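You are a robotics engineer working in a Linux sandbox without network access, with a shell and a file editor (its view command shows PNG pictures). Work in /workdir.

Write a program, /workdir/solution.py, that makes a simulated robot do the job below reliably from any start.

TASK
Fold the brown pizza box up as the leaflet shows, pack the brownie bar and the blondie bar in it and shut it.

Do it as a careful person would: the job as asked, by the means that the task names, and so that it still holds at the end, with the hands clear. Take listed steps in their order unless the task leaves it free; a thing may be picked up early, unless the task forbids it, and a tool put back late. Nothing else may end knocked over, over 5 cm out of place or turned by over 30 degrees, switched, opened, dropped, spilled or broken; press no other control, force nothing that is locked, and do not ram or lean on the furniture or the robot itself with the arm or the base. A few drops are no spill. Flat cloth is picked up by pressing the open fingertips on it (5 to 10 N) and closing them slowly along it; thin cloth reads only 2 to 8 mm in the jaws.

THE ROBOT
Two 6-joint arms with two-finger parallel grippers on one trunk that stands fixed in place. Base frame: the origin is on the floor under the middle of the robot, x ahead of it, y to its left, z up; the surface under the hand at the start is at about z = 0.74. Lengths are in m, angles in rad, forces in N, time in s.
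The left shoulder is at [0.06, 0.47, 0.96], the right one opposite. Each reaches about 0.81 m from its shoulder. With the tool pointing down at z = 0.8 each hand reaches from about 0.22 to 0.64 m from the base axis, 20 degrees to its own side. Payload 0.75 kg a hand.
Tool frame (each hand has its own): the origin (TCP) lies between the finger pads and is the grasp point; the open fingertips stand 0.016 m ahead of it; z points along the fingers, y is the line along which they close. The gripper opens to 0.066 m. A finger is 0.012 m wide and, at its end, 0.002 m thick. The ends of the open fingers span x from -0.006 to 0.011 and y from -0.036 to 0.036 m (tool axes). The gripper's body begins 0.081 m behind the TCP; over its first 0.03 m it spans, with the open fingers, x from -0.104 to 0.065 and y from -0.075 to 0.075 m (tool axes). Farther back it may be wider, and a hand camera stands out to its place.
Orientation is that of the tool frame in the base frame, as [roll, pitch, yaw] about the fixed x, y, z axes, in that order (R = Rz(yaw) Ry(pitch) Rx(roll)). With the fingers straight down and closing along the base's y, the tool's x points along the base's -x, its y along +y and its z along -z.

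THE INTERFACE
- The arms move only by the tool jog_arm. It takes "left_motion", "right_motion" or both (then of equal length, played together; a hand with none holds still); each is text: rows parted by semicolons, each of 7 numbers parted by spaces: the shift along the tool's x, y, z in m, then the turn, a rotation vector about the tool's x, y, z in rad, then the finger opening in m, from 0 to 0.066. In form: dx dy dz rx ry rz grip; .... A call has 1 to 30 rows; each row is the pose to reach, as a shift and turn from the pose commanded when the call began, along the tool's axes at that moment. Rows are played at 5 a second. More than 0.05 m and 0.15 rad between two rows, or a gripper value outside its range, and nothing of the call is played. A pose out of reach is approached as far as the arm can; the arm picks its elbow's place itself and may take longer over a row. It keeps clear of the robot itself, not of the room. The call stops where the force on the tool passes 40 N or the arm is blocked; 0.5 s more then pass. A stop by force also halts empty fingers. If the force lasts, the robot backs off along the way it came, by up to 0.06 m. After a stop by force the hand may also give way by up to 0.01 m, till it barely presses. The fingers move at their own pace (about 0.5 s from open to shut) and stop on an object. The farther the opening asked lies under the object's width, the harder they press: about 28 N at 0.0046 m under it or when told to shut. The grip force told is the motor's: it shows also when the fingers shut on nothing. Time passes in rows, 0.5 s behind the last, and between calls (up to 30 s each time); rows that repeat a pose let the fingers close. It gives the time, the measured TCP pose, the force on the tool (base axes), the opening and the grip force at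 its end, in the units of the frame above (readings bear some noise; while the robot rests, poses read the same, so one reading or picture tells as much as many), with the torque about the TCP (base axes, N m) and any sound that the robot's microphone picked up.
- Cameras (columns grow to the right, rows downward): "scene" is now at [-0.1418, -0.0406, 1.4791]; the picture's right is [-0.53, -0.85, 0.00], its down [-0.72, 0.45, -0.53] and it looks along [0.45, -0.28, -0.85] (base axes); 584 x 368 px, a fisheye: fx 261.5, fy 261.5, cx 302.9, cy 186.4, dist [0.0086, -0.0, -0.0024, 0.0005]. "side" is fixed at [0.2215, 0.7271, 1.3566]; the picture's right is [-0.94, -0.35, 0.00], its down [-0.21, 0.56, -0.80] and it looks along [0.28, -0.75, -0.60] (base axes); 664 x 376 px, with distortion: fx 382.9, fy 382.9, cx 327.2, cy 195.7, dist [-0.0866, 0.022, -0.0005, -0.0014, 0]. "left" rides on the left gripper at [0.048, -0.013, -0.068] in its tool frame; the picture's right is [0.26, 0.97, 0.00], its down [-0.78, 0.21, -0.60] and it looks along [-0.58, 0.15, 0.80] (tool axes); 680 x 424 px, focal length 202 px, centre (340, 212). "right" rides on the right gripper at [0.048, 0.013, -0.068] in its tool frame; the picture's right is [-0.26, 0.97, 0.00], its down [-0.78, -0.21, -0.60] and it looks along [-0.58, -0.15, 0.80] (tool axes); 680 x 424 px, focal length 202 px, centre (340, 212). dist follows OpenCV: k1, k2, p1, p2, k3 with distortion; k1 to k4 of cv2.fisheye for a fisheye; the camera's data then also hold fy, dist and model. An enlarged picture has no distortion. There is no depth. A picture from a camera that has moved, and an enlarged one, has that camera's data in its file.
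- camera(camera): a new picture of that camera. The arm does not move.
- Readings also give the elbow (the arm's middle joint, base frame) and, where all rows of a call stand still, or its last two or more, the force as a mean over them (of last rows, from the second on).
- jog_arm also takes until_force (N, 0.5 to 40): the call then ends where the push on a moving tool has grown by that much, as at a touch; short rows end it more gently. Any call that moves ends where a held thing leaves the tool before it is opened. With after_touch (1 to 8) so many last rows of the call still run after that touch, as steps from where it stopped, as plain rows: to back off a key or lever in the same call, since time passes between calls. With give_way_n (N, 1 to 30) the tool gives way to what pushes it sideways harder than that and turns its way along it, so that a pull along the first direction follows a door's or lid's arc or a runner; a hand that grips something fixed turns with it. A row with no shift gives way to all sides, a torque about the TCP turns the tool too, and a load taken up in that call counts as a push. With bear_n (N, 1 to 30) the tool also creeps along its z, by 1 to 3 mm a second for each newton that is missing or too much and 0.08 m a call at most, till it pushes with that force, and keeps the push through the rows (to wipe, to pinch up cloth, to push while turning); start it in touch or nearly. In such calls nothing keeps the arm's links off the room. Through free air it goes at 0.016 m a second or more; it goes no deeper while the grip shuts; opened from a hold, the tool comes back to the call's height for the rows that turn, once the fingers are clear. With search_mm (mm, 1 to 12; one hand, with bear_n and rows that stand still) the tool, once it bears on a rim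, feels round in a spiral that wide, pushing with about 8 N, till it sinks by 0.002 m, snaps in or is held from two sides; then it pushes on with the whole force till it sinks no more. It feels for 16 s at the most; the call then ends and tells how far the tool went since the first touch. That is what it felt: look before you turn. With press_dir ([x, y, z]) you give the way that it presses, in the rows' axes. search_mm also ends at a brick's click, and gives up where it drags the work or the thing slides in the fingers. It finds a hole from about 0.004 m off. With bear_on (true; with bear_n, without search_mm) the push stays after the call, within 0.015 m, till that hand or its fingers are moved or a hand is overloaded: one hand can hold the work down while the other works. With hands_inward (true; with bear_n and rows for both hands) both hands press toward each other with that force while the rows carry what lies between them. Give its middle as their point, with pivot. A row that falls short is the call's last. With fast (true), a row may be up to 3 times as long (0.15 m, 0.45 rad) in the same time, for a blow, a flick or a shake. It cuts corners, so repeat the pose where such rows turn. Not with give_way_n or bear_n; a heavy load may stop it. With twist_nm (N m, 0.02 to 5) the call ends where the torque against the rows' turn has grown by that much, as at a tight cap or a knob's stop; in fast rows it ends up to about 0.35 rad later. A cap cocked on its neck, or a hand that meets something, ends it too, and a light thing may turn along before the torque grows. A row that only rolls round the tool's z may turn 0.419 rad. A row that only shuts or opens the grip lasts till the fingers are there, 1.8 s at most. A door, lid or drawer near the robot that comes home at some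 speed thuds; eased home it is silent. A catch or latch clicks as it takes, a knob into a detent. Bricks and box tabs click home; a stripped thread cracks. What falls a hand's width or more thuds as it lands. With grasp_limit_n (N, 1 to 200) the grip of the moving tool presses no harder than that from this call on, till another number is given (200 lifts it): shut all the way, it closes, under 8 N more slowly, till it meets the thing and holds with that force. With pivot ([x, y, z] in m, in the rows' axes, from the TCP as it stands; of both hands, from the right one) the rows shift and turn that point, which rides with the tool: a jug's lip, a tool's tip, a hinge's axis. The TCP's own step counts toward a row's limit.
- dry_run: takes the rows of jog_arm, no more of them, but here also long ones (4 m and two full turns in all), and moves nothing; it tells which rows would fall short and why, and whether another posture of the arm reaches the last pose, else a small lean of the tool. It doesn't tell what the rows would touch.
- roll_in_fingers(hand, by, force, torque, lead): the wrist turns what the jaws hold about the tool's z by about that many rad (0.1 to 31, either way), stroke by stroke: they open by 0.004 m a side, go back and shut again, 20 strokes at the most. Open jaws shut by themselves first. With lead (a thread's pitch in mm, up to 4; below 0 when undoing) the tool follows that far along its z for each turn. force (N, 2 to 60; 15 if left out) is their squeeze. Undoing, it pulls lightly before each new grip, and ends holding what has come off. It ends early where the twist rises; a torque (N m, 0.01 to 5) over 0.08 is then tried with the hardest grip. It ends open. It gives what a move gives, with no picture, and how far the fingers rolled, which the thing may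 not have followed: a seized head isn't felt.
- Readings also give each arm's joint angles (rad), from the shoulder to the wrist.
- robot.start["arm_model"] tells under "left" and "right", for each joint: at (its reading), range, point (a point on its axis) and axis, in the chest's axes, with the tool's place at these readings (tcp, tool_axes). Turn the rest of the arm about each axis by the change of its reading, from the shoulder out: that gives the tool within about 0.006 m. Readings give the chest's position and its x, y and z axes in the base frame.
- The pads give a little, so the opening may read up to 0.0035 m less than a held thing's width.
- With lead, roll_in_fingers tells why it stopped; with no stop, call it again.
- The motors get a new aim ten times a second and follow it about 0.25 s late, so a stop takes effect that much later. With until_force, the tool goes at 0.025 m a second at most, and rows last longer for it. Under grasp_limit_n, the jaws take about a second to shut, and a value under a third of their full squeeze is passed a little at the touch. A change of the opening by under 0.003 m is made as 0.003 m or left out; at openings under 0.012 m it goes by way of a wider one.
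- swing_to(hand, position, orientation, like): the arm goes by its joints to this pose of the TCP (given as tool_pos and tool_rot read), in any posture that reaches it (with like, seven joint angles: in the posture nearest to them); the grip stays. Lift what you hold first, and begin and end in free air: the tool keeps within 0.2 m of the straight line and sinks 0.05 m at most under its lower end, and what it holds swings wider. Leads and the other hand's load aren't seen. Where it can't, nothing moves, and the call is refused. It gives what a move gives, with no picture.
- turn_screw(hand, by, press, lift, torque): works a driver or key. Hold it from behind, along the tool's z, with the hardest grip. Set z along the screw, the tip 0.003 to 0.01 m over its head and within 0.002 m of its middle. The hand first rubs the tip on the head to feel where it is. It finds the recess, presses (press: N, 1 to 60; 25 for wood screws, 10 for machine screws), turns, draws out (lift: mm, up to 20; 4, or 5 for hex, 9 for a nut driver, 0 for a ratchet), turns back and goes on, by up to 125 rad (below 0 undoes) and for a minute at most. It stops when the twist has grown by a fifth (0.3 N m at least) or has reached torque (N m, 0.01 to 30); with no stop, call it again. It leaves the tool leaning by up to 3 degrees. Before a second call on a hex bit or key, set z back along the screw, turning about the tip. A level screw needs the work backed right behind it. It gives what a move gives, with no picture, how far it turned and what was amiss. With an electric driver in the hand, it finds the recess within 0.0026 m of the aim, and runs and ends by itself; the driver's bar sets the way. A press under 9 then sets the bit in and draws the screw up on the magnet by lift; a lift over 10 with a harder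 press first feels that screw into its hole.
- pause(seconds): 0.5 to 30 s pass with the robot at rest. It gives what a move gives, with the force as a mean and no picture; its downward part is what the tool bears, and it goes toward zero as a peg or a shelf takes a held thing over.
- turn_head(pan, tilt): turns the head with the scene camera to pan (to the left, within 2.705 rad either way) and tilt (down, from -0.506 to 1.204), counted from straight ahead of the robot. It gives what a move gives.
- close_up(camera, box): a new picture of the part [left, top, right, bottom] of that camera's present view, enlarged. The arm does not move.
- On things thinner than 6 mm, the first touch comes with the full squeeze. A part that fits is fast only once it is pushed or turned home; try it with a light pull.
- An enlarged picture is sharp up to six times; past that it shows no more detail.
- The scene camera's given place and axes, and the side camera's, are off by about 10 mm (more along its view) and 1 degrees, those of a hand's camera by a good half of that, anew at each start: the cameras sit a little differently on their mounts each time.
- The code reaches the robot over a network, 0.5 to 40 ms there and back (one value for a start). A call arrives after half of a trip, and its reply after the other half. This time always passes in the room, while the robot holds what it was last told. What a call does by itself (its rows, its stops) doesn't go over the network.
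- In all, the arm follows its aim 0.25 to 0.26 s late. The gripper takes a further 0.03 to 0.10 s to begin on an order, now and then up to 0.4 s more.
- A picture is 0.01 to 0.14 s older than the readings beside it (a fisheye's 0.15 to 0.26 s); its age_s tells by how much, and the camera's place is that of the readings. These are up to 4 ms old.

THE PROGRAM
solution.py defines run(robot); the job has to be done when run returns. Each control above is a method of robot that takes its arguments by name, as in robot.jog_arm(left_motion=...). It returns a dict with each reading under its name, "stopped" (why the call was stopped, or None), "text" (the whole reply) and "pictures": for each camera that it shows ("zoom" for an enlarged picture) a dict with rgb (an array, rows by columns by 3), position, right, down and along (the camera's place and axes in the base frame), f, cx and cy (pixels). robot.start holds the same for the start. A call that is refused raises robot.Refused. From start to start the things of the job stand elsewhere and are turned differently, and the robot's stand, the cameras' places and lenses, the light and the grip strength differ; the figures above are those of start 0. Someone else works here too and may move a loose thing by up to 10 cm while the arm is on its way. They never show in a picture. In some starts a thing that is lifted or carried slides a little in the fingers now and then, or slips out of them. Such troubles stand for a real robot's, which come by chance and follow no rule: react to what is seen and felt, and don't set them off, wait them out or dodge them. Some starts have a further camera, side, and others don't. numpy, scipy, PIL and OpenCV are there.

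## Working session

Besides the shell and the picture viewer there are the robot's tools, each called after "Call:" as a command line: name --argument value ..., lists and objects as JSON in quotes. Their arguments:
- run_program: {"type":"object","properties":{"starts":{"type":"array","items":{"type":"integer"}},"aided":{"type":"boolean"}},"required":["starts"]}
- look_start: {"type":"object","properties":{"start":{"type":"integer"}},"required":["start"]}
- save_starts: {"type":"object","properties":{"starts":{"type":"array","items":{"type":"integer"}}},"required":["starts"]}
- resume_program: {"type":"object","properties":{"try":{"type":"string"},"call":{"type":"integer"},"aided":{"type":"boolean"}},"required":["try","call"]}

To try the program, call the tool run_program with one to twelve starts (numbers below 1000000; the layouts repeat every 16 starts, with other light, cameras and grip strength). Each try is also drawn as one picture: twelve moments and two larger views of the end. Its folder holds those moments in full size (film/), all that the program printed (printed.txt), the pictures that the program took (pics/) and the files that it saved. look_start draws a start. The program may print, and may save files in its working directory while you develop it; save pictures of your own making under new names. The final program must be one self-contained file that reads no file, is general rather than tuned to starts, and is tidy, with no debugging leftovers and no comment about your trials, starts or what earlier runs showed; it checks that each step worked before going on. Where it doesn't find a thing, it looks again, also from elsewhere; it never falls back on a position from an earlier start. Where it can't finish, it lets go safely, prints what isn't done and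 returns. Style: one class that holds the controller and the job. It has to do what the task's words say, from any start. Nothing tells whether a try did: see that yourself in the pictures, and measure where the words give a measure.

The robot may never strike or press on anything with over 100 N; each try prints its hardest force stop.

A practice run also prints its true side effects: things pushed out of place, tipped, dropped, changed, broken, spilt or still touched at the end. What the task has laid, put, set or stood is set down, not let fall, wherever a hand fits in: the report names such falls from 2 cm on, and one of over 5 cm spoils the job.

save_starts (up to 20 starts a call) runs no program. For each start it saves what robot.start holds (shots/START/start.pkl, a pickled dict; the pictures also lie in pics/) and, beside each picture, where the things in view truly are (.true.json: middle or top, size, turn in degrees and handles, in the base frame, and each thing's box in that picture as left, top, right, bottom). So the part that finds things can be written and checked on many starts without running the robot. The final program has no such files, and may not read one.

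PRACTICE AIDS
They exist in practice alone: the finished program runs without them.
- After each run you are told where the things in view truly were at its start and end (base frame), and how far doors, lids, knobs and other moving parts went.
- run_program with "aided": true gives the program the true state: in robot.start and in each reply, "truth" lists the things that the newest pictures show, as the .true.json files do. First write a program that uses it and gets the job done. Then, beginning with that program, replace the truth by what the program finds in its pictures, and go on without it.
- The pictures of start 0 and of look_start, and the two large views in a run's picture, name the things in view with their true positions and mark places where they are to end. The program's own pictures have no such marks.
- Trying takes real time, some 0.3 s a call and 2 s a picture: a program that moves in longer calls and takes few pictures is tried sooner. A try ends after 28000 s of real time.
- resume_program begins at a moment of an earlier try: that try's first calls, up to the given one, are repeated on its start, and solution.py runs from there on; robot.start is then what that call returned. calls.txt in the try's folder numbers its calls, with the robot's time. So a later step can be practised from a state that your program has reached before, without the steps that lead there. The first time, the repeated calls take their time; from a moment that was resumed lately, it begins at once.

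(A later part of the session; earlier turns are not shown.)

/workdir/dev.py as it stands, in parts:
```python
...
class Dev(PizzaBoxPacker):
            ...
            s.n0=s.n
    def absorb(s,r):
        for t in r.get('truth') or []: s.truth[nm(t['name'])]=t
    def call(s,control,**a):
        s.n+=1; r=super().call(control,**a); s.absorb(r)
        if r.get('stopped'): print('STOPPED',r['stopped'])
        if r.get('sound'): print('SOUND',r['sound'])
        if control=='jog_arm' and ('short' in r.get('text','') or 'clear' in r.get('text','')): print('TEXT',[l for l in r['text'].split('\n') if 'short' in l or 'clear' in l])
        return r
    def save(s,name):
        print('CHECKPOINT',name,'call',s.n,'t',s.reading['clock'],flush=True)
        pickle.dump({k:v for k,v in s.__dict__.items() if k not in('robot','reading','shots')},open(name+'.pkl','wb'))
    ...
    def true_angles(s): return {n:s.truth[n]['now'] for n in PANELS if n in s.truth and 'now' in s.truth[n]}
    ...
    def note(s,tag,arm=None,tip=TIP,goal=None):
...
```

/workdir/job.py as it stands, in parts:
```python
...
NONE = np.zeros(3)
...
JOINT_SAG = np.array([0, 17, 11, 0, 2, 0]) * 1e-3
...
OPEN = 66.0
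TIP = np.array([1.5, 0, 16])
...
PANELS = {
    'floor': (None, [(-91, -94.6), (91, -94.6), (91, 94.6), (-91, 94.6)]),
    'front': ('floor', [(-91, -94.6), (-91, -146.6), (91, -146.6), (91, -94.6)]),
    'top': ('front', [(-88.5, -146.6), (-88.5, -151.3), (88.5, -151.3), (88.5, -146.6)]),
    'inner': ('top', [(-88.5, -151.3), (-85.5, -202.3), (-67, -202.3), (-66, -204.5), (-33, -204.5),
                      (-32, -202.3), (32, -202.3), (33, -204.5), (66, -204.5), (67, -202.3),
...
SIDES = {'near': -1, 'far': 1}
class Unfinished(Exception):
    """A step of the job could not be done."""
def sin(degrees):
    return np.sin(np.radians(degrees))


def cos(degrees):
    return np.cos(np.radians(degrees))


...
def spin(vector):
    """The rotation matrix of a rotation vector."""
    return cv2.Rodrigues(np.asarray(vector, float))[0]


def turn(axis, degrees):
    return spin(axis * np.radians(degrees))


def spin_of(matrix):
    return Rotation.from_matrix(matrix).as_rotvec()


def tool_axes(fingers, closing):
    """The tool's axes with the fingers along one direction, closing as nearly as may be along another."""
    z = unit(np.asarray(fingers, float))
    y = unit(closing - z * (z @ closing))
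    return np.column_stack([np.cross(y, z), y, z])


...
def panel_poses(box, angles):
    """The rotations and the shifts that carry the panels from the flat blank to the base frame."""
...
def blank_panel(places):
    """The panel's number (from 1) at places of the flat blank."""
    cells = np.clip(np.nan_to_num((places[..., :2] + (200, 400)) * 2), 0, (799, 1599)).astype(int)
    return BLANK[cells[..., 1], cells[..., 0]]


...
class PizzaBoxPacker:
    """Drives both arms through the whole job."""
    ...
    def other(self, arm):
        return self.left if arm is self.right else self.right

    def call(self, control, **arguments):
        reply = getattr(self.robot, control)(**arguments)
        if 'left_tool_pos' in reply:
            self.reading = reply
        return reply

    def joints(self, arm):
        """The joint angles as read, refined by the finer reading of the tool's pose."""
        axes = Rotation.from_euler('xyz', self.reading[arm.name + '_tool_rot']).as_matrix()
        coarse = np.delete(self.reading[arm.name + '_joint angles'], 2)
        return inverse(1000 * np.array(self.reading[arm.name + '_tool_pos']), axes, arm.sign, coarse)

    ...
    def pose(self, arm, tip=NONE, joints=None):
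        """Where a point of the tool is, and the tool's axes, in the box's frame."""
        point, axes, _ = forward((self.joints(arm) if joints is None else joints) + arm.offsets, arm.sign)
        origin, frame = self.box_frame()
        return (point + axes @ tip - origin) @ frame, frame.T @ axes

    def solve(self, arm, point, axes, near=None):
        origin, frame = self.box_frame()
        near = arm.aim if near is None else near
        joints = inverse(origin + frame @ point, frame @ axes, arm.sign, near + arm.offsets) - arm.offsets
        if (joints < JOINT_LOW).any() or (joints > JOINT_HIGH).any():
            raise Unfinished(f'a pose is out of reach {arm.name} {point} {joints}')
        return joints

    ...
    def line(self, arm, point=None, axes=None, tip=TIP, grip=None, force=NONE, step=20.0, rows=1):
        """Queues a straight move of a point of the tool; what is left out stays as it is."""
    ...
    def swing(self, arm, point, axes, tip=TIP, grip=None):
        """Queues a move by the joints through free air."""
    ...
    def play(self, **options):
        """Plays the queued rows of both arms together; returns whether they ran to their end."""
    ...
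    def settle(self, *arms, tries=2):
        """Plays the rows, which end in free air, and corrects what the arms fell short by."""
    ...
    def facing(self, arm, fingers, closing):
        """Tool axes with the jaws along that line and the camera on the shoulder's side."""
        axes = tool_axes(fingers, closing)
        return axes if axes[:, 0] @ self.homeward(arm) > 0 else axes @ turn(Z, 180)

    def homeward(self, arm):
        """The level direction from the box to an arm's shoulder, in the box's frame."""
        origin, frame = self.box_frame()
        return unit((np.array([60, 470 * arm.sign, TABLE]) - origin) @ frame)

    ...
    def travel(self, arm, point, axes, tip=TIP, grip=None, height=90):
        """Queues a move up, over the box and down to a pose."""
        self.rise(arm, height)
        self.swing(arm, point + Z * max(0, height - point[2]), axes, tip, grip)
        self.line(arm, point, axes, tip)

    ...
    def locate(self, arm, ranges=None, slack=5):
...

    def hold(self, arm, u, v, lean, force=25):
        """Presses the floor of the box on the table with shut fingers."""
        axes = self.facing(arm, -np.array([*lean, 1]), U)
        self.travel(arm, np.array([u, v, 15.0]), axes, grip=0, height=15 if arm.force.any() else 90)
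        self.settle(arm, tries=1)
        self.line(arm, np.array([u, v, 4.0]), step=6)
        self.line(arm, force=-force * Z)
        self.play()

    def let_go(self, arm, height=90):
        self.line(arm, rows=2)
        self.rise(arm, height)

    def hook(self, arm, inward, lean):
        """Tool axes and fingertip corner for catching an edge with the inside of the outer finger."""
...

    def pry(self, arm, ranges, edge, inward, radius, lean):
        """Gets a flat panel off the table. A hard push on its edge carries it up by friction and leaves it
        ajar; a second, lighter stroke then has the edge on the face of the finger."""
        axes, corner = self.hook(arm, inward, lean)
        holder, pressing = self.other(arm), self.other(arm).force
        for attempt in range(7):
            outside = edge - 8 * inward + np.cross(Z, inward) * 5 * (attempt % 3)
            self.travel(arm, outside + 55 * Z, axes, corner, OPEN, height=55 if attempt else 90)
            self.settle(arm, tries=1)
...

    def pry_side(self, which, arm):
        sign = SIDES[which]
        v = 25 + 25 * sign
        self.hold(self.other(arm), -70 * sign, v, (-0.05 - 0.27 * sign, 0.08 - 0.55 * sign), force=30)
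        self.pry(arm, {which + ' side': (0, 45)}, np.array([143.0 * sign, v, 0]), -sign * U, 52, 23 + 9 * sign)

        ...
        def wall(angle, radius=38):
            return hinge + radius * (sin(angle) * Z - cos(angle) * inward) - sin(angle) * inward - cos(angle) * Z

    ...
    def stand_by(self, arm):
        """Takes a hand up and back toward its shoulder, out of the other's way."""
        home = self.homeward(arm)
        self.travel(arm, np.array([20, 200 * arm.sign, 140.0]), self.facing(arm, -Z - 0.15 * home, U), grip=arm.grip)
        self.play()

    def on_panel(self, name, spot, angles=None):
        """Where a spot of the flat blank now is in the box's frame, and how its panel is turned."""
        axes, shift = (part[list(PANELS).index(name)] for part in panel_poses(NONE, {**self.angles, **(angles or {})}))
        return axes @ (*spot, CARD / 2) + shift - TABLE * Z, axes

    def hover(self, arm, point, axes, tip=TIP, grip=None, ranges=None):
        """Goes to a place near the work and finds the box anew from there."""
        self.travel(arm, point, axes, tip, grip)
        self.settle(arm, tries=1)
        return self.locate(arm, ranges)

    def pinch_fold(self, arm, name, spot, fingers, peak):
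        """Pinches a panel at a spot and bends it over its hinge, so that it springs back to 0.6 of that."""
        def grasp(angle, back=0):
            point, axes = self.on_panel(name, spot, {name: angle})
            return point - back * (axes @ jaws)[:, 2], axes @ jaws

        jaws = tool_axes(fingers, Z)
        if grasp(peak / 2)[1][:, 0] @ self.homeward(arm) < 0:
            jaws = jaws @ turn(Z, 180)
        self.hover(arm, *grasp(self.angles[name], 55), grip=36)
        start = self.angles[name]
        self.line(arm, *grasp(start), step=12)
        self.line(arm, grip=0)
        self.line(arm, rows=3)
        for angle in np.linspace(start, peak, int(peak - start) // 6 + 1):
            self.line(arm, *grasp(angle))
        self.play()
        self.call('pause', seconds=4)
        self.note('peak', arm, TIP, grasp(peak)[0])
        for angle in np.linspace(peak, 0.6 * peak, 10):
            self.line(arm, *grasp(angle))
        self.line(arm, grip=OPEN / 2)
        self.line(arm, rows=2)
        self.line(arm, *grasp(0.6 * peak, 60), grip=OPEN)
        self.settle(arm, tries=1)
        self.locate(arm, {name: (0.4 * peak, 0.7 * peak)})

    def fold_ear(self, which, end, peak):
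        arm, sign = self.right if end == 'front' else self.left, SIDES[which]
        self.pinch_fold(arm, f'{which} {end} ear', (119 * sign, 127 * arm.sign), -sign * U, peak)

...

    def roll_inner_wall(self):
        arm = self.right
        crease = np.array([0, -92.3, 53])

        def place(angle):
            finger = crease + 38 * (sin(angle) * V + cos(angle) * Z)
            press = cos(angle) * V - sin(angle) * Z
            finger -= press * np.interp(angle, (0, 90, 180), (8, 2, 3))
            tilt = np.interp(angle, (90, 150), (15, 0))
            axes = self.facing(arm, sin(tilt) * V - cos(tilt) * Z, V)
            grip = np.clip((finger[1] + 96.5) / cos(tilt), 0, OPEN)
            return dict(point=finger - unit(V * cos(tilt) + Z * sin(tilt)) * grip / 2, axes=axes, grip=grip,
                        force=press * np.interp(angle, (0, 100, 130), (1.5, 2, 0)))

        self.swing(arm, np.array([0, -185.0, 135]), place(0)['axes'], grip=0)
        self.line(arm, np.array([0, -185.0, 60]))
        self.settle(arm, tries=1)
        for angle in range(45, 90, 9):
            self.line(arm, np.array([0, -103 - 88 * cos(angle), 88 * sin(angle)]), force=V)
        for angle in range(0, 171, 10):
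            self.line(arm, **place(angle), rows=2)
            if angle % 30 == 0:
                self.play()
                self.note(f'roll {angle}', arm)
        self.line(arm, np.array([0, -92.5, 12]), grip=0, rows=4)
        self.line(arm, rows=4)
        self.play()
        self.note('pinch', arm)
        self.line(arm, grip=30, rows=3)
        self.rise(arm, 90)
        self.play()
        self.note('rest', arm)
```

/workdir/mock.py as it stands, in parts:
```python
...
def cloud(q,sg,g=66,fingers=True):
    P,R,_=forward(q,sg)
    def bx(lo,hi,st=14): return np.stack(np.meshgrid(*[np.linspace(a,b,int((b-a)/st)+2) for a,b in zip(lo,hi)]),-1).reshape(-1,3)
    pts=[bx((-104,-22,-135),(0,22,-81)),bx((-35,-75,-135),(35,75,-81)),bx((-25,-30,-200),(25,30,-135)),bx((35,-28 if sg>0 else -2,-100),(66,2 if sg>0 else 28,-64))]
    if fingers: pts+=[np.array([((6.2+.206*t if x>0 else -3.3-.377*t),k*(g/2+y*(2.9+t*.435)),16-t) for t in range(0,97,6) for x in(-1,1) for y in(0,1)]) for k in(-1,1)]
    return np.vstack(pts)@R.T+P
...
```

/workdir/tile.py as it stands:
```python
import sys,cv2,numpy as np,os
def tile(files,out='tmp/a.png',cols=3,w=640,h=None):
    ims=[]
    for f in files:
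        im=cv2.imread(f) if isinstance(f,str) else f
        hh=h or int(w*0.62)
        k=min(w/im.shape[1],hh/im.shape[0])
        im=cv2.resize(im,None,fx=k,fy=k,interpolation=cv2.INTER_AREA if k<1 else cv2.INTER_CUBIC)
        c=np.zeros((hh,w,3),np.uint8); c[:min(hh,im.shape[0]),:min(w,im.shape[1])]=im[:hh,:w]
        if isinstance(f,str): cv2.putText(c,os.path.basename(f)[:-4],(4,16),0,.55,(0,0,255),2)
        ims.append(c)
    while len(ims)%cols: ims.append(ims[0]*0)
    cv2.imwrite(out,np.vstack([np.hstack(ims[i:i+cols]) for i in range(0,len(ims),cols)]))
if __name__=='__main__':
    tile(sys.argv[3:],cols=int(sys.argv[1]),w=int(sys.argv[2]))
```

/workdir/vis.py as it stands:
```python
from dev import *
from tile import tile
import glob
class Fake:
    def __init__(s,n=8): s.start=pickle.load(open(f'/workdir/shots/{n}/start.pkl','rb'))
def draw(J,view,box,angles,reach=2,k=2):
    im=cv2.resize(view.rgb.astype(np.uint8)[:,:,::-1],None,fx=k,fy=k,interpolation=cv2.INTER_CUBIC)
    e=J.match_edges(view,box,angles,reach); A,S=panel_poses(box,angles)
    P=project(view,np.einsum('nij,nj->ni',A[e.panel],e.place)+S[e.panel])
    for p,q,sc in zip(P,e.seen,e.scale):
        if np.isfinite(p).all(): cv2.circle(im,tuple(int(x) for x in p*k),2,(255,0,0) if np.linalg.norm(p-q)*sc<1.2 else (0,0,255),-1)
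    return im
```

```bash
cd /workdir; python3 - <<'EOF'
s=open('/workdir/job.py').read()
i=s.index("    def roll_inner_wall(self):")
s=s[:i]+'''    def roll_inner_wall(self):
        """One finger pushes the inner wall up and over while the other comes down behind the front wall."""
        arm, crease = self.right, np.array([55, -92.3, 55])

        def place(angle):
            press = cos(angle) * V - sin(angle) * Z
            finger = crease + 38 * (sin(angle) * V + cos(angle) * Z) - press * np.interp(angle, (0, 90, 180), (8, 2, 3))
            tilt = np.interp(angle, (60, 120), (15, 0))
            grip = np.clip((finger[1] + np.interp(angle, (0, 30, 130, 170), (96, 106, 106, 99))) / cos(tilt), 0, OPEN)
            return dict(point=finger - (V * cos(tilt) + Z * sin(tilt)) * grip / 2, grip=grip,
                        axes=self.facing(arm, sin(tilt) * V - cos(tilt) * Z, V),
                        force=press * np.interp(angle, (100, 130), (1, 0)))

        self.swing(arm, np.array([55, -185.0, 135]), place(0)['axes'], grip=0)
        self.line(arm, np.array([55, -185.0, 60]))
        self.settle(arm, tries=1)
        for angle in range(45, 90, 9):
            self.line(arm, np.array([55, -103 - 88 * cos(angle), 88 * sin(angle)]), force=V)
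        for angle in range(0, 171, 10):
            self.line(arm, **place(angle), rows=2)
        self.play()
        self.line(arm, np.array([55, -92.5, 18]), grip=0, rows=4)
        self.line(arm, rows=4)
        self.play()
        self.note('pinch', arm)

    def press_tabs(self):
        """Presses on top of the lightly pinched double wall until its tabs sit in their slots."""
        arm, spot = self.left, np.array([-65, -88, 57.0])
        self.let_go(arm)
        self.line(self.right, rows=4)
        self.play(grasp_limit_n=3)
        self.travel(arm, spot + 18 * Z, self.facing(arm, np.array([0.3, -0.4, -1]), U), grip=0, height=110)
        self.settle(arm)
        self.line(arm, spot, step=5)
        self.line(arm, force=-30 * Z)
        self.line(arm, rows=3)
        self.play()
        self.note('pressed', arm)
        self.line(self.right, grip=OPEN, rows=3)
        self.play(grasp_limit_n=200)
        self.let_go(arm)
        self.rise(self.right, 90)
        self.play()

    def fold_back_ears(self):
        self.stand_by(self.left)
        self.hold(self.right, 20, -40, (-0.05, -0.45))
        for which in SIDES:
            self.fold_ear(which, 'back', 150)

    def raise_back(self):
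        """Takes the lid by its flap and pulls the back wall upright with it."""
        arm = self.left
        self.pry(arm, {'flap': (0, 45), 'lid': (0, 0)}, np.array([20, 374.3, 0]), -V, 45, 8)
        self.save('flap_pried')

        def grasp(rise, back=0):
            point, axes = self.on_panel('flap', (0, 354), {'back': 0.9 * rise, 'lid': 0.1 * rise, 'flap': 50 - 0.7 * rise})
            return point + back * axes[:, 1], self.facing(arm, -axes[:, 1], axes[:, 2])

        axes = grasp(0)[1]
        lower = TIP - V * np.sign(axes[2, 1]) * 20
        self.travel(arm, np.array([0, 390.0, 8]), axes, lower, grip=40, height=70)
        self.settle(arm, tries=1)
        self.line(arm, np.array([0, 385.0, 2]), tip=lower, step=4)
        self.line(arm, np.array([0, 356.0, 2]), tip=lower, step=6)
        self.line(arm, *grasp(0), grip=0, rows=4)
        self.line(arm, rows=3)
        self.play()
        self.note('pinched', arm)
        for rise in range(5, 101, 5):
            self.line(arm, *grasp(rise), force=np.interp(rise, (30, 80), (0, 6)) * (cos(rise) * V + sin(rise) * Z))
            if rise % 25 == 0:
                self.play()
                self.note(f'rise {rise}', arm, TIP, grasp(rise)[0])
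        self.call('pause', seconds=4)
        self.note('held', arm)
        for rise in range(95, 54, -5):
            self.line(arm, *grasp(rise))
        self.line(arm, grip=40, rows=3)
        self.line(arm, *grasp(55, 70), grip=OPEN)
        self.settle(arm, tries=1)
        self.angles.update(back=50, lid=0, flap=10)
        self.locate(arm, {'back': (35, 65), 'lid': (-10, 15), 'flap': (-10, 30)})
'''
open('/workdir/job.py','w').write(s)
s=open('/workdir/dev.py').read()
s=s.replace("    def absorb(s,r):","""    def resync(s):
        for a in s.arms: a.aim=s.joints(a); a.sent=a.aim-JOINT_SAG; a.force=NONE; a.grip=1000*s.reading[a.name+'_grip_width']
        if not s.mock: s.angles.update(s.true_angles())
    def absorb(s,r):""")
s=s.replace("        if r.get('sound'): print('SOUND',r['sound'])\n","        for l in r.get('text','').split('\\n'):\n            if l and ('lick' in l or 'thud' in l or 'eard' in l or 'ound' in l.replace('round','')): print('SOUND',l,[k for k in r if 'left' not in k and 'right' not in k])\n")
open('/workdir/dev.py','w').write(s)
EOF
cat > solution.py <<'EOF'
import sys; sys.path.insert(0,'/workdir')
from dev import *
def run(robot):
    J=Dev(robot,'031_start4/touch'); J.resync(); J.n=134
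    if J.mock: J.angles.update(front=90,top=90,inner=90); J.angles.update({k:90 for k in J.angles if 'front ear' in k or 'side' in k})
    J.line(J.right,rows=2); J.play(grasp_limit_n=200)
    J.fold_back_ears()
    J.save('back_ears')
    J.raise_back()
    J.save('back')
EOF
python3 mock.py 4
```

```text
WARN hands 16 2
WARN hands 9 8
WARN hands 3 9
WARN hands 1 11
WARN hands 5 15
WARN hands 1 16
WARN hands 1 18
time 98 calls 35
```

```bash
cd /workdir; python3 - <<'EOF'
s=open('/workdir/job.py').read()
s=s.replace("def pinch_fold(self, arm, name, spot, fingers, peak):","def pinch_fold(self, arm, name, spot, fingers, camera, peak):")
s=s.replace("""        jaws = tool_axes(fingers, Z)
        if grasp(peak / 2)[1][:, 0] @ self.homeward(arm) < 0:
            jaws = jaws @ turn(Z, 180)
""","""        jaws = tool_axes(fingers, np.cross(fingers, camera))
""")
s=s.replace("(119 * sign, 127 * arm.sign), -sign * U, peak)","(119 * sign, 127 * arm.sign), -sign * U, arm.sign * V, peak)")
open('/workdir/job.py','w').write(s)
EOF
python3 mock.py 4
```

```text
WARN hands 16 2
time 15 calls 6Traceback (most recent call last):
  File "/workdir/mock.py", line 53, in <module>
    with contextlib.redirect_stdout(f): runpy.run_path('/workdir/solution.py')['run'](m)
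                                        ~~~~~~~~~~~~~~~~~~~~~~~~~~~~~~~~~~~~~~~~~~~~~^^^
  File "/workdir/solution.py", line 7, in run
    J.fold_back_ears()
    ~~~~~~~~~~~~~~~~^^
  File "/workdir/job.py", line 864, in fold_back_ears
    self.fold_ear(which, 'back', 150)
    ~~~~~~~~~~~~~^^^^^^^^^^^^^^^^^^^^
  File "/workdir/job.py", line 789, in fold_ear
    self.pinch_fold(arm, f'{which} {end} ear', (119 * sign, 127 * arm.sign), -sign * U, arm.sign * V, peak)
    ~~~~~~~~~~~~~~~^^^^^^^^^^^^^^^^^^^^^^^^^^^^^^^^^^^^^^^^^^^^^^^^^^^^^^^^^^^^^^^^^^^^^^^^^^^^^^^^^^^^^^^^
  File "/workdir/job.py", line 775, in pinch_fold
    self.line(arm, *grasp(angle))
    ~~~~~~~~~^^^^^^^^^^^^^^^^^^^^
  File "/workdir/job.py", line 279, in line
    self.queue(arm, self.solve(arm, start + shift * part - now @ tip, now), start_grip + widen * part,
                    ~~~~~~~~~~^^^^^^^^^^^^^^^^^^^^^^^^^^^^^^^^^^^^^^^^^^^^
  File "/workdir/job.py", line 258, in solve
    raise Unfinished(f'a pose is out of reach {arm.name} {point} {joints}')
job.Unfinished: a pose is out of reach left [-71.3  65.1  44.9] [ 1.   0.7  1.5 -0.   1.  -3.1]
```

```bash
cd /workdir; cat > srch.py <<'EOF'
from vis import *
from mock import cloud
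from scipy.spatial import cKDTree
import itertools
J=PizzaBoxPacker(Fake(4)); J.box=np.array([400,0,0.])
G=np.stack(np.meshgrid(np.arange(-142,143,3.),np.arange(-204,376,3.),[0.]),-1).reshape(-1,3); K=blank_panel(G).astype(int)-1
names=list(PANELS)
def panels(ns,angles={}):
    A,S=panel_poses(J.box,{**J.angles,**angles}); return np.vstack([G[K==names.index(n)]@A[names.index(n)].T+S[names.index(n)] for n in ns])
def Q(arm,p,ax,near=np.array([0,0,0,0,1.5,0])): return J.solve(arm,np.array(p,float)-ax@TIP,ax,near=near)
def plate(C): return np.hypot(np.maximum(C[:,0]-180,0),np.maximum(C[:,2]-833,0)).min()
J.angles.update(front=90,top=90,inner=90); J.angles.update({k:90 for k in J.angles if 'front ear' in k or 'side' in k})
EOF
cat > t5.py <<'EOF'
from srch import *
W=cKDTree(panels(['inner','front','far side','near side']))
S={}
for which,sg in SIDES.items():
    n=which+' back ear'; C=[]; cam=V*sg
    for w in range(-10,151,16):
        p,ax=J.on_panel(n,(119*sg,127),{n:w}); ax=ax@tool_axes(-sg*U,np.cross(-sg*U,cam))
        q=Q(J.left,p,ax); C.append(cloud(q,1,5))
        if w in(-10,86): C.append(cloud(Q(J.left,p+55*Z,ax),1,40))
    S[which]=cKDTree(np.vstack(C))
R=[]
for u,v,lu,lv,yaw in itertools.product((-60,0,30,60),(-60,-50,-40),(-.4,-.2,0,.15),(-.5,-.35,-.2),(0,45,90,135)):
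    try: q=Q(J.right,(u,v,2),J.facing(J.right,-np.array([lu,lv,1]),turn(Z,yaw)@U))
    except Unfinished: continue
    C=cloud(q,-1,0); w=W.query(C)[0].min()
    if w>7 and abs(q[4])>.3 and q[2]>.5: R.append((round(S['near'].query(C)[0].min()),round(S['far'].query(C)[0].min()),round(w),round(plate(C)),u,v,lu,lv,yaw))
for key in(lambda r:-r[0],lambda r:-r[1],lambda r:-min(r[:2])): print(*sorted(R,key=key)[:5],sep='\n'); print()
EOF
python3 t5.py
```

```text
(3, 1, 11, 190, 30, -50, 0.15, -0.2, 0)
(3, 1, 20, 190, 30, -40, 0.15, -0.2, 0)
(2, 18, 8, 96, 0, -50, -0.4, -0.2, 0)
(2, 9, 10, 121, 0, -40, -0.2, -0.35, 0)
(2, 7, 7, 134, 0, -40, -0.2, -0.2, 90)

(1, 36, 10, 96, -60, -40, 0, -0.2, 90)
(1, 29, 11, 99, -60, -40, 0.15, -0.35, 0)
(1, 25, 11, 100, -60, -50, 0.15, -0.2, 0)
(1, 20, 14, 100, -60, -40, 0.15, -0.2, 0)
(2, 18, 8, 96, 0, -50, -0.4, -0.2, 0)

(2, 18, 8, 96, 0, -50, -0.4, -0.2, 0)
(2, 9, 10, 121, 0, -40, -0.2, -0.35, 0)
(2, 7, 7, 134, 0, -40, -0.2, -0.2, 90)
(2, 3, 10, 156, 0, -40, 0, -0.2, 90)
(2, 3, 10, 150, 30, -40, -0.2, -0.35, 0)
```

```bash
cd /workdir; python3 - <<'EOF'
s=open('/workdir/job.py').read()
s=s.replace("""        self.hold(self.right, 20, -40, (-0.05, -0.45))
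        for which in SIDES:
            self.fold_ear(which, 'back', 150)
""","""        for which, sign in SIDES.items():
            self.clamp(-68 * sign)
            self.fold_ear(which, 'back', 150)
            self.stand_by(self.left)
            self.unclamp()

    def clamp(self, u):
        \"\"\"Holds the box down by its front wall with the right hand.\"\"\"
        arm = self.right
        self.travel(arm, np.array([u, -92.3, 33]), self.facing(arm, -Z, V), grip=40)
        self.settle(arm)
        self.line(arm, grip=0, rows=4)
        self.line(arm, force=-15 * Z)
        self.play()

    def unclamp(self):
        self.line(self.right, rows=2)
        self.line(self.right, grip=40, rows=4)
        self.rise(self.right, 90)
""")
s=s.replace("-sign * U, arm.sign * V, peak)","-sign * U, sign * V, peak)")
s=s.replace("""        arm = self.left
        self.pry(arm, {'flap'""","""        arm = self.left
        self.hold(self.right, 20, -10, (-0.05, -0.5), force=30)
        self.pry(arm, {'flap'""")
open('/workdir/job.py','w').write(s)
EOF
python3 mock.py 4
```

```text
WARN hands 16 2
WARN hands 20 9
WARN hands 20 10
WARN hands 20 12
WARN box right top 8 26
WARN box right top 2 28
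WARN box right top 2 32
WARN box right top 2 33
WARN box right top 2 34
time 119 calls 44
```

```bash
cd /workdir; python3 - <<'EOF'
s=open('/workdir/job.py').read()
s=s.replace("-sign * U, sign * V, peak)","-sign * U, sign * arm.sign * V, peak)")
s=s.replace("def hold(self, arm, u, v, lean, force=25):","def hold(self, arm, u, v, lean, force=25, closing=U):")
s=s.replace("axes = self.facing(arm, -np.array([*lean, 1]), U)","axes = self.facing(arm, -np.array([*lean, 1]), closing)")
s=s.replace("self.hold(self.right, 20, -10, (-0.05, -0.5), force=30)","self.hold(self.right, 20, -20, (-0.05, -0.3), force=30, closing=V)")
open('/workdir/job.py','w').write(s)
EOF
python3 mock.py 4
```

```text
WARN hands 16 2
WARN hands 20 9
WARN hands 20 10
WARN hands 20 12
time 116 calls 43
```

Call:
resume_program --try "031_start4" --call 134 --aided true

```text
start 4: the program crashed; ended at 502 s after 62 calls; force stops 1, the hardest at 43 N; side effects: bake box is still touched; bake box flap is still touched; picture: runs/032_start4/film.png
truly, at the start (base frame, m): brown pizza box middle [0.343, -0.025, 0.741], turned -17.0 degrees; brownie bar middle [0.293, -0.313, 0.75], turned 20.0 degrees; brown pizza box inside top [0.343, -0.024, 0.742], turned -17.0 degrees; blondie bar middle [0.483, -0.318, 0.75], turned -19.0 degrees; brown pizza box left side middle [0.231, 0.009, 0.741], turned to 0.0 degrees (shut 90.0, open 0.0); brown pizza box front wall middle [0.308, -0.14, 0.741], turned to -0.0 degrees (shut 90.0, open 0.0); brown pizza box left front ear middle [0.196, -0.107, 0.741], turned to -0.0 degrees (shut 90.0, open 0.0); brown pizza box wall top middle [0.3, -0.168, 0.741], turned to -0.0 degrees (shut 90.0, open 0.0); brown pizza box back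 wall middle [0.378, 0.091, 0.741], turned to -0.0 degrees (shut 90.0, open 0.0); brown pizza box left back ear middle [0.266, 0.124, 0.741], turned to 0.0 degrees (shut 90.0, open 0.0); brown pizza box inner wall middle [0.291, -0.194, 0.741], turned to -0.0 degrees (shut 90.0, open 0.0); brown pizza box right side middle [0.455, -0.059, 0.741], turned to 0.0 degrees (shut 90.0, open 0.0); brown pizza box right front ear middle [0.419, -0.175, 0.741], turned to -0.0 degrees (shut 90.0, open 0.0); brown pizza box right back ear middle [0.489, 0.056, 0.741], turned to 0.0 degrees (shut 90.0, open 0.0); brown pizza box lid middle [0.412, 0.203, 0.741], turned to 0.0 degrees (shut 90.0, open 0.0); brown pizza box left lid wing middle [0.309, 0.238, 0.741], turned to 0.0 degrees (shut 90.0, open 0.0)
truly, at the end (base frame, m): brown pizza box middle [0.383, -0.007, 0.741], turned -2.0 degrees; brownie bar middle [0.293, -0.313, 0.75], turned 20.0 degrees; brown pizza box inside top [0.383, -0.006, 0.742], turned -2.0 degrees; blondie bar middle [0.483, -0.318, 0.75], turned -19.0 degrees; brown pizza box lid flap middle [0.397, 0.342, 0.766], turned to -0.0 degrees (shut 90.0, open 0.0); brown pizza box inner wall middle [0.38, -0.096, 0.767], turned to 90.1 degrees (shut 90.0, open 0.0); brown pizza box right side middle [0.474, -0.01, 0.767], turned to 89.8 degrees (shut 90.0, open 0.0); brown pizza box front wall middle [0.379, -0.101, 0.767], turned to 89.5 degrees (shut 90.0, open 0.0); brown pizza box wall top middle [0.379, -0.099, 0.793], turned to 89.1 degrees (shut 90.0, open 0.0); brown pizza box left side middle [0.292, -0.003, 0.767], turned to 90.4 degrees (shut 90.0, open 0.0); brown pizza box lid middle [0.393, 0.23, 0.752], turned to 6.9 degrees (shut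 90.0, open 0.0); brown pizza box right back ear middle [0.45, 0.085, 0.767], turned to 86.5 degrees (shut 90.0, open 0.0); brown pizza box right lid wing middle [0.501, 0.23, 0.753], turned to 0.2 degrees (shut 90.0, open 0.0); brown pizza box left back ear middle [0.324, 0.09, 0.766], turned to 86.2 degrees (shut 90.0, open 0.0); brown pizza box back wall middle [0.388, 0.114, 0.741], turned to 0.1 degrees (shut 90.0, open 0.0); brown pizza box left lid wing middle [0.285, 0.238, 0.753], turned to 0.0 degrees (shut 90.0, open 0.0)
truly, parts that move: brown pizza box left side turns from 90 (shut) to 0 (open) degrees: 0 at the start, 0 to 90.6 on the way, 90.4 at the end; brown pizza box front wall turns from 90 (shut) to 0 (open) degrees: -0 at the start, -0 to 90.5 on the way, 89.5 at the end; brown pizza box left front ear turns from 90 (shut) to 0 (open) degrees: -0 at the start, -0 to 90 on the way, 89.6 at the end; brown pizza box wall top turns from 90 (shut) to 0 (open) degrees: -0 at the start, -0 to 93 on the way, 89.1 at the end; brown pizza box back wall turns from 90 (shut) to 0 (open) degrees: -0 at the start, -0.6 to 0.9 on the way, 0.1 at the end; brown pizza box left back ear turns from 90 (shut) to 0 (open) degrees: 0 at the start, -8.4 to 149.5 on the way, 86.2 at the end; brown pizza box inner wall turns from 90 (shut) to 0 (open) degrees: -0 at the start, -0 to 125.6 on the way, 90.1 at the end; brown pizza box right side turns from 90 (shut) to 0 (open) degrees: 0 at the start, 0 to 89.9 on the way, 89.8 at the end
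ak err [ 2.1 -2.5  0.1] front=90 top=92 inner=89 FS=90 FFE=90 FBE=-8 NS=90 NFE=90 NBE=150 BOX [-2.7  1.3  0.1]
  fit#147 361/397  dbox [ 2.5 -0.2 -0.1] true-fit [-5.2  1.5  0.2] FS:91/89 FBE:-10/-8 NBE:92/86
  fit#153 164/215  dbox [-1.8 -0.8  0.1] true-fit [-2.2  1.2  0. ] front:89/90 FBE:-9/-8 NBE:87/86 NW:-1/0
peak err [3.  0.9 1.7] FBE=149 NBE=86 BOX [-1.3  0.6 -0.5]
  fit#158 215/252  dbox [ 2.   0.1 -1. ] true-fit [-3.3  0.5  0.4] top:90/91 inner:87/90 FBE:85/87
CHECKPOINT back_ears call 159 t 393.0
  fit#163 117/138  dbox [0.6 0.3 0.1] true-fit [-4.8  0.1  0.4] inner:87/90
lift err [-0.4 -4.6 -0. ] top=89 lid=5 FBE=87 BOX [-4.9 -0.   0.4]
scoop err [ 2.  27.1 -1.2] lid=7
  fit#168 120/137  dbox [ 0.3 -0.3 -0.2] true-fit [-4.2 -0.8  0. ] inner:87/90
lift err [-2.7 -5.6 -3.4] lid=4
scoop err [ 0.7 27.4 -3.1] lid=7
  fit#173 107/127  dbox [-0.2 -0.1 -0. ] true-fit [-4.  -0.7  0. ] inner:87/90
lift err [-2.3 -5.4 -1.3] lid=5
scoop err [ 1.3 27.6 -2.6] lid=7
  fit#178 107/132  dbox [-0.3 -0.2 -0.1] true-fit [-4.7 -0.4  0.1] inner:87/90
lift err [-1.8 -4.5 -2.9] lid=4
STOPPED stopped in row 16 (right hand): the force on the tool passed its limit at 43 N (the readings are from after the stop); the commanded pose is now the measured one
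scoop err [  1.6  32.5 -30.3] lid=-0 BOX [-4.7 -1.4  0.1]
  fit#183 112/129  dbox [ 0.  -0.9 -0.1] true-fit [-4.7 -0.5  0.2] inner:87/90
lift err [-1.4 -2.9 -4.1] lid=4 BOX [-4.7 -0.3  0.2]
scoop err [ 2.3 27.4 -3.2] lid=7
  fit#188 111/129  dbox [-0.2 -0.3  0. ] true-fit [-4.5 -0.1  0.2] inner:87/90
lift err [-2.  -5.  -3.4] lid=4
scoop err [ 2.3 27.6 -2.1] lid=7
  fit#193 110/135  dbox [-0.1 -0.2 -0.1] true-fit [-4.4  0.2  0.2] inner:87/90
lift err [-0.9 -3.3 -1.1] lid=5
scoop err [-0.3 26.3 -3.2] lid=7 BOX [-4.4 -1.7  0.2]
Traceback (most recent call last):
  File "solution.py", line 9, in run
    J.raise_back()
    ~~~~~~~~~~~~^^
  File "/workdir/job.py", line 886, in raise_back
    self.pry(arm, {'flap': (0, 45), 'lid': (0, 0)}, np.array([20, 374.3, 0]), -V, 45, 8)
    ~~~~~~~~^^^^^^^^^^^^^^^^^^^^^^^^^^^^^^^^^^^^^^^^^^^^^^^^^^^^^^^^^^^^^^^^^^^^^^^^^^^^
  File "/workdir/job.py", line 702, in pry
    raise Unfinished('a panel would not come off the table')
job.Unfinished: a panel would not come off the table
```

```bash
cd /workdir
python3 - <<'EOF'
s=open('/workdir/job.py').read()
a=s.index("    def pry(self"); b=s.index("    def pry_side")
s=s[:a]+'''    def catch(self, arm, edge, inward, corner, push):
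        """Slides a fingertip over the table against a flat panel's edge and presses on it, so that friction
        can lift the panel. Returns where the fingertip then is."""
        holder = self.other(arm)
        self.line(arm, edge - 8 * inward + 8 * Z, tip=corner, step=12)
        self.line(arm, edge - 8 * inward - Z, tip=corner, step=5)
        self.line(arm, edge + 5 * inward - Z, tip=corner, step=3)
        self.play()
        arm.aim = self.joints(arm)
        self.line(arm, force=push * inward - 2 * Z, rows=4)
        self.line(holder, force=holder.force[2] * Z - 0.5 * push * inward, rows=4)
        return self.pose(arm, corner)[0]

    def pry(self, arm, ranges, edge, inward, radius, lean):
        """Gets a flat panel off the table. Friction carries it up and leaves it ajar; a second, lighter
        stroke then has its edge on the face of the finger."""
        axes, corner = self.hook(arm, inward, lean)
        holder, pressing = self.other(arm), self.other(arm).force
        for attempt in range(7):
            spot, push = edge + np.cross(Z, inward) * 5 * (attempt % 3), 14.0 + min(attempt, 3)
            outside = spot - 8 * inward
            self.travel(arm, outside + 55 * Z, axes, corner, OPEN, height=55 if attempt else 90)
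            self.settle(arm, tries=1)
            self.locate(arm, ranges)
            if sum(self.angles[name] for name in ranges) > 15:
                return
            start = self.catch(arm, spot, inward, corner, push)
            for rise in (1, 2, 3.5, 5.5, 8, 11, 14, 17, 20, 23):
                angle = np.degrees(np.arcsin(rise / radius))
                goal = start + radius * (1 - cos(angle)) * inward + rise * Z
                self.line(arm, goal, tip=corner, force=push * (cos(angle) * inward - sin(angle) * Z) + min(3, rise / 8) * Z)
            self.play()
            self.note('lift', arm, corner, goal)
            self.line(holder, force=pressing - 2 * inward, rows=3)
            self.line(arm, goal + 2 * Z, tip=corner, rows=3)
            self.line(arm, outside + goal[2] * Z, tip=corner)
            self.line(arm, outside, tip=corner, step=8)
            self.line(arm, edge + 2 * inward, tip=corner, step=5)
            for angle in np.arange(8, 69, 6):
                goal = edge + (radius * (1 - cos(angle)) + 2) * inward + max(0, radius * sin(angle) - 9) * Z
                self.line(arm, goal, tip=corner, force=np.interp(angle, (25, 70), (7, 2)) * inward, step=6)
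            self.play()
            self.note('scoop', arm, corner, goal)
            self.line(holder, force=pressing)
            self.line(arm, outside + goal[2] * Z, tip=corner)
        raise Unfinished('a panel would not come off the table')

'''+s[b:]
a=s.index("    def raise_back(self):")
s=s[:a]+'''    def take_lid(self):
        """Lifts the flat lid by friction on the flap's edge, turns the finger under the flap and pinches it."""
        arm, edge = self.left, np.array([0, 374.3, 0])
        axes, corner = self.hook(arm, -V, 8)
        self.hover(arm, edge + 8 * V + 55 * Z, axes, corner, OPEN)
        start = self.catch(arm, edge, -V, corner, 12)
        level = self.facing(arm, -cos(55) * V - sin(55) * Z, V)
        twist = spin_of(axes.T @ level)
        for angle in (0.3, 0.6, 1, 1.5, 2.2, 3, 4, 5, *np.arange(6.5, 30, 1.8), 30):
            along = cos(angle) * V + sin(angle) * Z
            self.line(arm, start + 227.6 * (along - V), axes @ spin(twist * np.interp(angle, (3, 25), (0, 1))), corner,
                      force=-np.interp(angle, (5, 20), (12, 5)) * along)
        self.play()
        self.note('lifted', arm, corner, start + 227.6 * (along - V))
        self.line(self.right, force=self.right.force[2] * Z)
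        tip = self.pose(arm, corner)[0] + 25 * level[:, 2]
        self.line(arm, tip, tip=corner, step=5)
        self.line(arm, tip, tip=corner * (1, 0, 1) + 0 * V, grip=0, rows=8)
        self.line(arm, rows=2)
        self.play()
        self.note('pinched', arm)

    def raise_back(self):
        """Takes the lid by its flap and pulls the back wall upright with it."""
        arm = self.left
        self.hold(self.right, 0, -20, (-0.05, -0.3), closing=V)
        self.take_lid()
        self.save('lid_taken')

        def grasp(back, away=0):
            lid, flap = (np.interp(back, (0, 40, 90), angles) for angles in ((30, 12, 10), (25, 10, -20)))
            point, axes = self.on_panel('flap', (0, 350), {'back': back, 'lid': lid, 'flap': flap})
            return point + away * axes[:, 1], self.facing(arm, -axes[:, 1], axes[:, 2])

        for back in range(0, 91, 5):
            self.line(arm, *grasp(back), force=np.interp(back, (20, 70), (0, 6)) * (cos(back) * V + sin(back) * Z))
            if back % 30 == 0:
                self.play()
                self.note(f'back {back}', arm, TIP, grasp(back)[0])
        self.call('pause', seconds=4)
        self.note('held', arm)
        for back in range(85, 49, -5):
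            self.line(arm, *grasp(back))
        self.line(arm, grip=40, rows=3)
        self.line(arm, *grasp(50, 70), grip=OPEN)
        self.settle(arm, tries=1)
        self.angles.update(back=50, lid=0, flap=0)
        self.locate(arm, {'back': (35, 65), 'lid': (-10, 15), 'flap': (-10, 30)})
'''
s=s.replace("tip=corner * (1, 0, 1) + 0 * V,","tip=corner * (1, 0, 1),")
open('/workdir/job.py','w').write(s)
EOF
cat > solution.py <<'EOF'
import sys; sys.path.insert(0,'/workdir')
from dev import *
def run(robot):
    J=Dev(robot,'032_start4/back_ears')
    J.raise_back()
    J.save('back')
EOF
python3 mock.py 4
```

```text
time 40 calls 14
```

Call:
resume_program --try "032_start4" --call 159 --aided true

```text
start 4: the program ran to its end; ended at 436 s after 14 calls; force stops 0; side effects: bake box is still touched; picture: runs/033_start4/film.png
truly, at the start (base frame, m): brown pizza box middle [0.343, -0.025, 0.741], turned -17.0 degrees; brownie bar middle [0.293, -0.313, 0.75], turned 20.0 degrees; brown pizza box inside top [0.343, -0.024, 0.742], turned -17.0 degrees; blondie bar middle [0.483, -0.318, 0.75], turned -19.0 degrees; brown pizza box left side middle [0.231, 0.009, 0.741], turned to 0.0 degrees (shut 90.0, open 0.0); brown pizza box front wall middle [0.308, -0.14, 0.741], turned to -0.0 degrees (shut 90.0, open 0.0); brown pizza box left front ear middle [0.196, -0.107, 0.741], turned to -0.0 degrees (shut 90.0, open 0.0); brown pizza box wall top middle [0.3, -0.168, 0.741], turned to -0.0 degrees (shut 90.0, open 0.0); brown pizza box back wall middle [0.378, 0.091, 0.741], turned to -0.0 degrees (shut 90.0, open 0.0); brown pizza box left back ear middle [0.266, 0.124, 0.741], turned to 0.0 degrees (shut 90.0, open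 0.0); brown pizza box inner wall middle [0.291, -0.194, 0.741], turned to -0.0 degrees (shut 90.0, open 0.0); brown pizza box right side middle [0.455, -0.059, 0.741], turned to 0.0 degrees (shut 90.0, open 0.0); brown pizza box right front ear middle [0.419, -0.175, 0.741], turned to -0.0 degrees (shut 90.0, open 0.0); brown pizza box right back ear middle [0.489, 0.056, 0.741], turned to 0.0 degrees (shut 90.0, open 0.0); brown pizza box lid middle [0.412, 0.203, 0.741], turned to 0.0 degrees (shut 90.0, open 0.0); brown pizza box left lid wing middle [0.309, 0.238, 0.741], turned to 0.0 degrees (shut 90.0, open 0.0)
truly, at the end (base frame, m): brown pizza box middle [0.383, -0.003, 0.741], turned -2.0 degrees; brownie bar middle [0.293, -0.313, 0.75], turned 20.0 degrees; brown pizza box inside top [0.383, -0.002, 0.742], turned -2.0 degrees; blondie bar middle [0.483, -0.318, 0.75], turned -19.0 degrees; brown pizza box inner wall middle [0.38, -0.093, 0.767], turned to 90.0 degrees (shut 90.0, open 0.0); brown pizza box front wall middle [0.38, -0.098, 0.767], turned to 89.5 degrees (shut 90.0, open 0.0); brown pizza box wall top middle [0.38, -0.095, 0.793], turned to 89.3 degrees (shut 90.0, open 0.0); brown pizza box left side middle [0.292, 0.0, 0.767], turned to 90.5 degrees (shut 90.0, open 0.0); brown pizza box right side middle [0.474, -0.006, 0.767], turned to 89.8 degrees (shut 90.0, open 0.0); brown pizza box left back ear middle [0.323, 0.093, 0.766], turned to 86.3 degrees (shut 90.0, open 0.0); brown pizza box right back ear middle [0.449, 0.089, 0.767], turned to 86.7 degrees (shut 90.0, open 0.0); brown pizza box back wall middle [0.387, 0.118, 0.741], turned to 0.2 degrees (shut 90.0, open 0.0); brown pizza box lid middle [0.391, 0.235, 0.741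], turned to -0.2 degrees (shut 90.0, open 0.0); brown pizza box left lid wing middle [0.283, 0.242, 0.741], turned to 0.1 degrees (shut 90.0, open 0.0); brown pizza box right lid wing middle [0.499, 0.235, 0.741], turned to 0.1 degrees (shut 90.0, open 0.0); brown pizza box lid flap middle [0.395, 0.348, 0.741], turned to 0.3 degrees (shut 90.0, open 0.0)
truly, parts that move: brown pizza box left side turns from 90 (shut) to 0 (open) degrees: 0 at the start, 0 to 90.6 on the way, 90.5 at the end; brown pizza box front wall turns from 90 (shut) to 0 (open) degrees: -0 at the start, -0 to 90.1 on the way, 89.5 at the end; brown pizza box left front ear turns from 90 (shut) to 0 (open) degrees: -0 at the start, -0 to -0 on the way, -0 at the end; brown pizza box wall top turns from 90 (shut) to 0 (open) degrees: -0 at the start, -0 to 91.8 on the way, 89.3 at the end; brown pizza box back wall turns from 90 (shut) to 0 (open) degrees: -0 at the start, -0.6 to 0.2 on the way, 0.2 at the end; brown pizza box left back ear turns from 90 (shut) to 0 (open) degrees: 0 at the start, -8.4 to 149.5 on the way, 86.3 at the end; brown pizza box inner wall turns from 90 (shut) to 0 (open) degrees: -0 at the start, -0 to 90 on the way, 90 at the end; brown pizza box right side turns from 90 (shut) to 0 (open) degrees: 0 at the start, 0 to 89.9 on the way, 89.8 at the end
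  fit#163 132/148  dbox [0.3 0.  0.2] true-fit [-4.6  0.3  0.2] inner:87/90
lifted err [-1.5 -7.2  2.1] front=90 top=89 inner=90 FS=90 FFE=90 FBE=87 NS=90 NFE=90 NBE=86 BOX [-4.6  0.2  0.2]
pinched [  7.7 332.   96.8] 
CHECKPOINT lid_taken call 166 t 417.4
back 0 err [ 3.6 -0.4  2.8] 
back 30 err [1.9 1.7 3.4] 
back 60 err [4.6 3.6 3. ] 
back 90 err [ 2.4 -1.7  5.7] 
held [  2.9  64.2 259. ] 
  fit#173 268/406  dbox [ 0.9  5.3 -1.5] true-fit [-5.6 -5.   1.8] front:90/90 inner:86/90 back:3/0 lid:24/-0 flap:28/0 FS:94/90 FFE:88/90 FBE:88/87 NBE:92/86
CHECKPOINT back call 173 t 435.6
```

```bash
cd /workdir; cp job.py tmp/job_033.py; python3 - <<'EOF'
s=open('/workdir/job.py').read()
s=s.replace("""                      force=-np.interp(angle, (5, 20), (12, 5)) * along)
""","""                      force=-np.interp(angle, (5, 20), (12, 5)) * along)
            if angle > 1.4:
                self.play()
                self.note(f'up {angle:.1f}', arm, corner, start + 227.6 * (along - V))
""")
open('/workdir/job.py','w').write(s)
EOF
cat > solution.py <<'EOF'
import sys; sys.path.insert(0,'/workdir')
from dev import *
def run(robot):
    J=Dev(robot,'032_start4/back_ears')
    J.hold(J.right, 0, -20, (-0.05, -0.3), closing=V)
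    J.take_lid()
EOF
python3 mock.py 4
```

```text
time 33 calls 26
```

Call:
resume_program --try "032_start4" --call 159 --aided true

```text
start 4: the program ran to its end; ended at 428 s after 26 calls; force stops 0; side effects: bake box is still touched; picture: runs/034_start4/film.png
truly, at the start (base frame, m): brown pizza box middle [0.343, -0.025, 0.741], turned -17.0 degrees; brownie bar middle [0.293, -0.313, 0.75], turned 20.0 degrees; brown pizza box inside top [0.343, -0.024, 0.742], turned -17.0 degrees; blondie bar middle [0.483, -0.318, 0.75], turned -19.0 degrees; brown pizza box left side middle [0.231, 0.009, 0.741], turned to 0.0 degrees (shut 90.0, open 0.0); brown pizza box front wall middle [0.308, -0.14, 0.741], turned to -0.0 degrees (shut 90.0, open 0.0); brown pizza box left front ear middle [0.196, -0.107, 0.741], turned to -0.0 degrees (shut 90.0, open 0.0); brown pizza box wall top middle [0.3, -0.168, 0.741], turned to -0.0 degrees (shut 90.0, open 0.0); brown pizza box back wall middle [0.378, 0.091, 0.741], turned to -0.0 degrees (shut 90.0, open 0.0); brown pizza box left back ear middle [0.266, 0.124, 0.741], turned to 0.0 degrees (shut 90.0, open 0.0); brown pizza box inner wall middle [0.291, -0.194, 0.741], turned to -0.0 degrees (shut 90.0, open 0.0); brown pizza box right side middle [0.455, -0.059, 0.741], turned to 0.0 degrees (shut 90.0, open 0.0); brown pizza box right front ear middle [0.419, -0.175, 0.741], turned to -0.0 degrees (shut 90.0, open 0.0); brown pizza box right back ear middle [0.489, 0.056, 0.741], turned to 0.0 degrees (shut 90.0, open 0.0); brown pizza box lid middle [0.412, 0.203, 0.741], turned to 0.0 degrees (shut 90.0, open 0.0); brown pizza box left lid wing middle [0.309, 0.238, 0.741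], turned to 0.0 degrees (shut 90.0, open 0.0)
truly, at the end (base frame, m): brown pizza box middle [0.383, -0.003, 0.741], turned -2.0 degrees; brownie bar middle [0.293, -0.313, 0.75], turned 20.0 degrees; brown pizza box inside top [0.383, -0.002, 0.742], turned -2.0 degrees; blondie bar middle [0.483, -0.318, 0.75], turned -19.0 degrees; brown pizza box inner wall middle [0.38, -0.092, 0.767], turned to 89.9 degrees (shut 90.0, open 0.0); brown pizza box front wall middle [0.38, -0.098, 0.767], turned to 89.5 degrees (shut 90.0, open 0.0); brown pizza box wall top middle [0.38, -0.095, 0.793], turned to 89.3 degrees (shut 90.0, open 0.0); brown pizza box left side middle [0.292, 0.0, 0.767], turned to 90.5 degrees (shut 90.0, open 0.0); brown pizza box right side middle [0.474, -0.006, 0.767], turned to 89.8 degrees (shut 90.0, open 0.0); brown pizza box lid flap middle [0.395, 0.348, 0.741], turned to 0.3 degrees (shut 90.0, open 0.0); brown pizza box left back ear middle [0.323, 0.093, 0.766], turned to 86.3 degrees (shut 90.0, open 0.0); brown pizza box right back ear middle [0.449, 0.089, 0.767], turned to 86.7 degrees (shut 90.0, open 0.0); brown pizza box back wall middle [0.387, 0.118, 0.741], turned to 0.1 degrees (shut 90.0, open 0.0); brown pizza box lid middle [0.391, 0.235, 0.741], turned to -0.1 degrees (shut 90.0, open 0.0); brown pizza box right lid wing middle [0.499, 0.235, 0.741], turned to 0.1 degrees (shut 90.0, open 0.0); brown pizza box left lid wing middle [0.283, 0.242, 0.741], turned to 0.0 degrees (shut 90.0, open 0.0)
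truly, parts that move: brown pizza box left side turns from 90 (shut) to 0 (open) degrees: 0 at the start, 0 to 90.5 on the way, 90.5 at the end; brown pizza box front wall turns from 90 (shut) to 0 (open) degrees: -0 at the start, -0 to 90 on the way, 89.5 at the end; brown pizza box left front ear turns from 90 (shut) to 0 (open) degrees: -0 at the start, -0 to -0 on the way, -0 at the end; brown pizza box wall top turns from 90 (shut) to 0 (open) degrees: -0 at the start, -0 to 90.7 on the way, 89.3 at the end; brown pizza box back wall turns from 90 (shut) to 0 (open) degrees: -0 at the start, -0.5 to 0.6 on the way, 0.1 at the end; brown pizza box left back ear turns from 90 (shut) to 0 (open) degrees: 0 at the start, 0 to 86.4 on the way, 86.3 at the end; brown pizza box inner wall turns from 90 (shut) to 0 (open) degrees: -0 at the start, -0 to 89.9 on the way, 89.9 at the end; brown pizza box right side turns from 90 (shut) to 0 (open) degrees: 0 at the start, 0 to 89.9 on the way, 89.8 at the end
  fit#163 131/148  dbox [0.3 0.  0.2] true-fit [-4.6  0.3  0.3] inner:87/90
up 1.5 err [ 0.2 -9.7  2.2] front=90 top=89 inner=90 lid=2 FS=90 FFE=90 FBE=87 NS=90 NFE=90 NBE=86 BOX [-4.6  0.2  0.3]
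up 2.2 err [ 1.6 -9.4  3. ] 
up 3.0 err [ 1.6 -9.6  3. ] 
up 4.0 err [  2.1 -19.6   5.4] lid=-0
up 5.0 err [  0.5 -21.9   3.9] 
up 6.5 err [ -0.6 -20.4   3.9] 
up 8.3 err [ -0.6 -17.6   3.9] 
up 10.1 err [ -1.7 -16.    2.9] 
up 11.9 err [ -1.1 -15.1   3.1] 
up 13.7 err [ -0.8 -13.8   3.7] 
up 15.5 err [ -0.8 -11.5   2.9] 
up 17.3 err [ -0.5 -11.    3.8] 
up 19.1 err [ 0.6 -9.1  3.2] 
up 20.9 err [ 0.5 -8.1  3.1] 
up 22.7 err [ 0.6 -7.8  3.2] 
up 24.5 err [-0.4 -7.8  3.1] 
up 26.3 err [-0.1 -6.9  2.3] 
up 28.1 err [-1.3 -6.6  2. ] 
up 29.9 err [-1.  -7.   1.9] 
up 30.0 err [-0.7 -6.7  2.1] 
lifted err [-0.7 -6.7  2.1] 
pinched [  9.6 333.   96.3]
```

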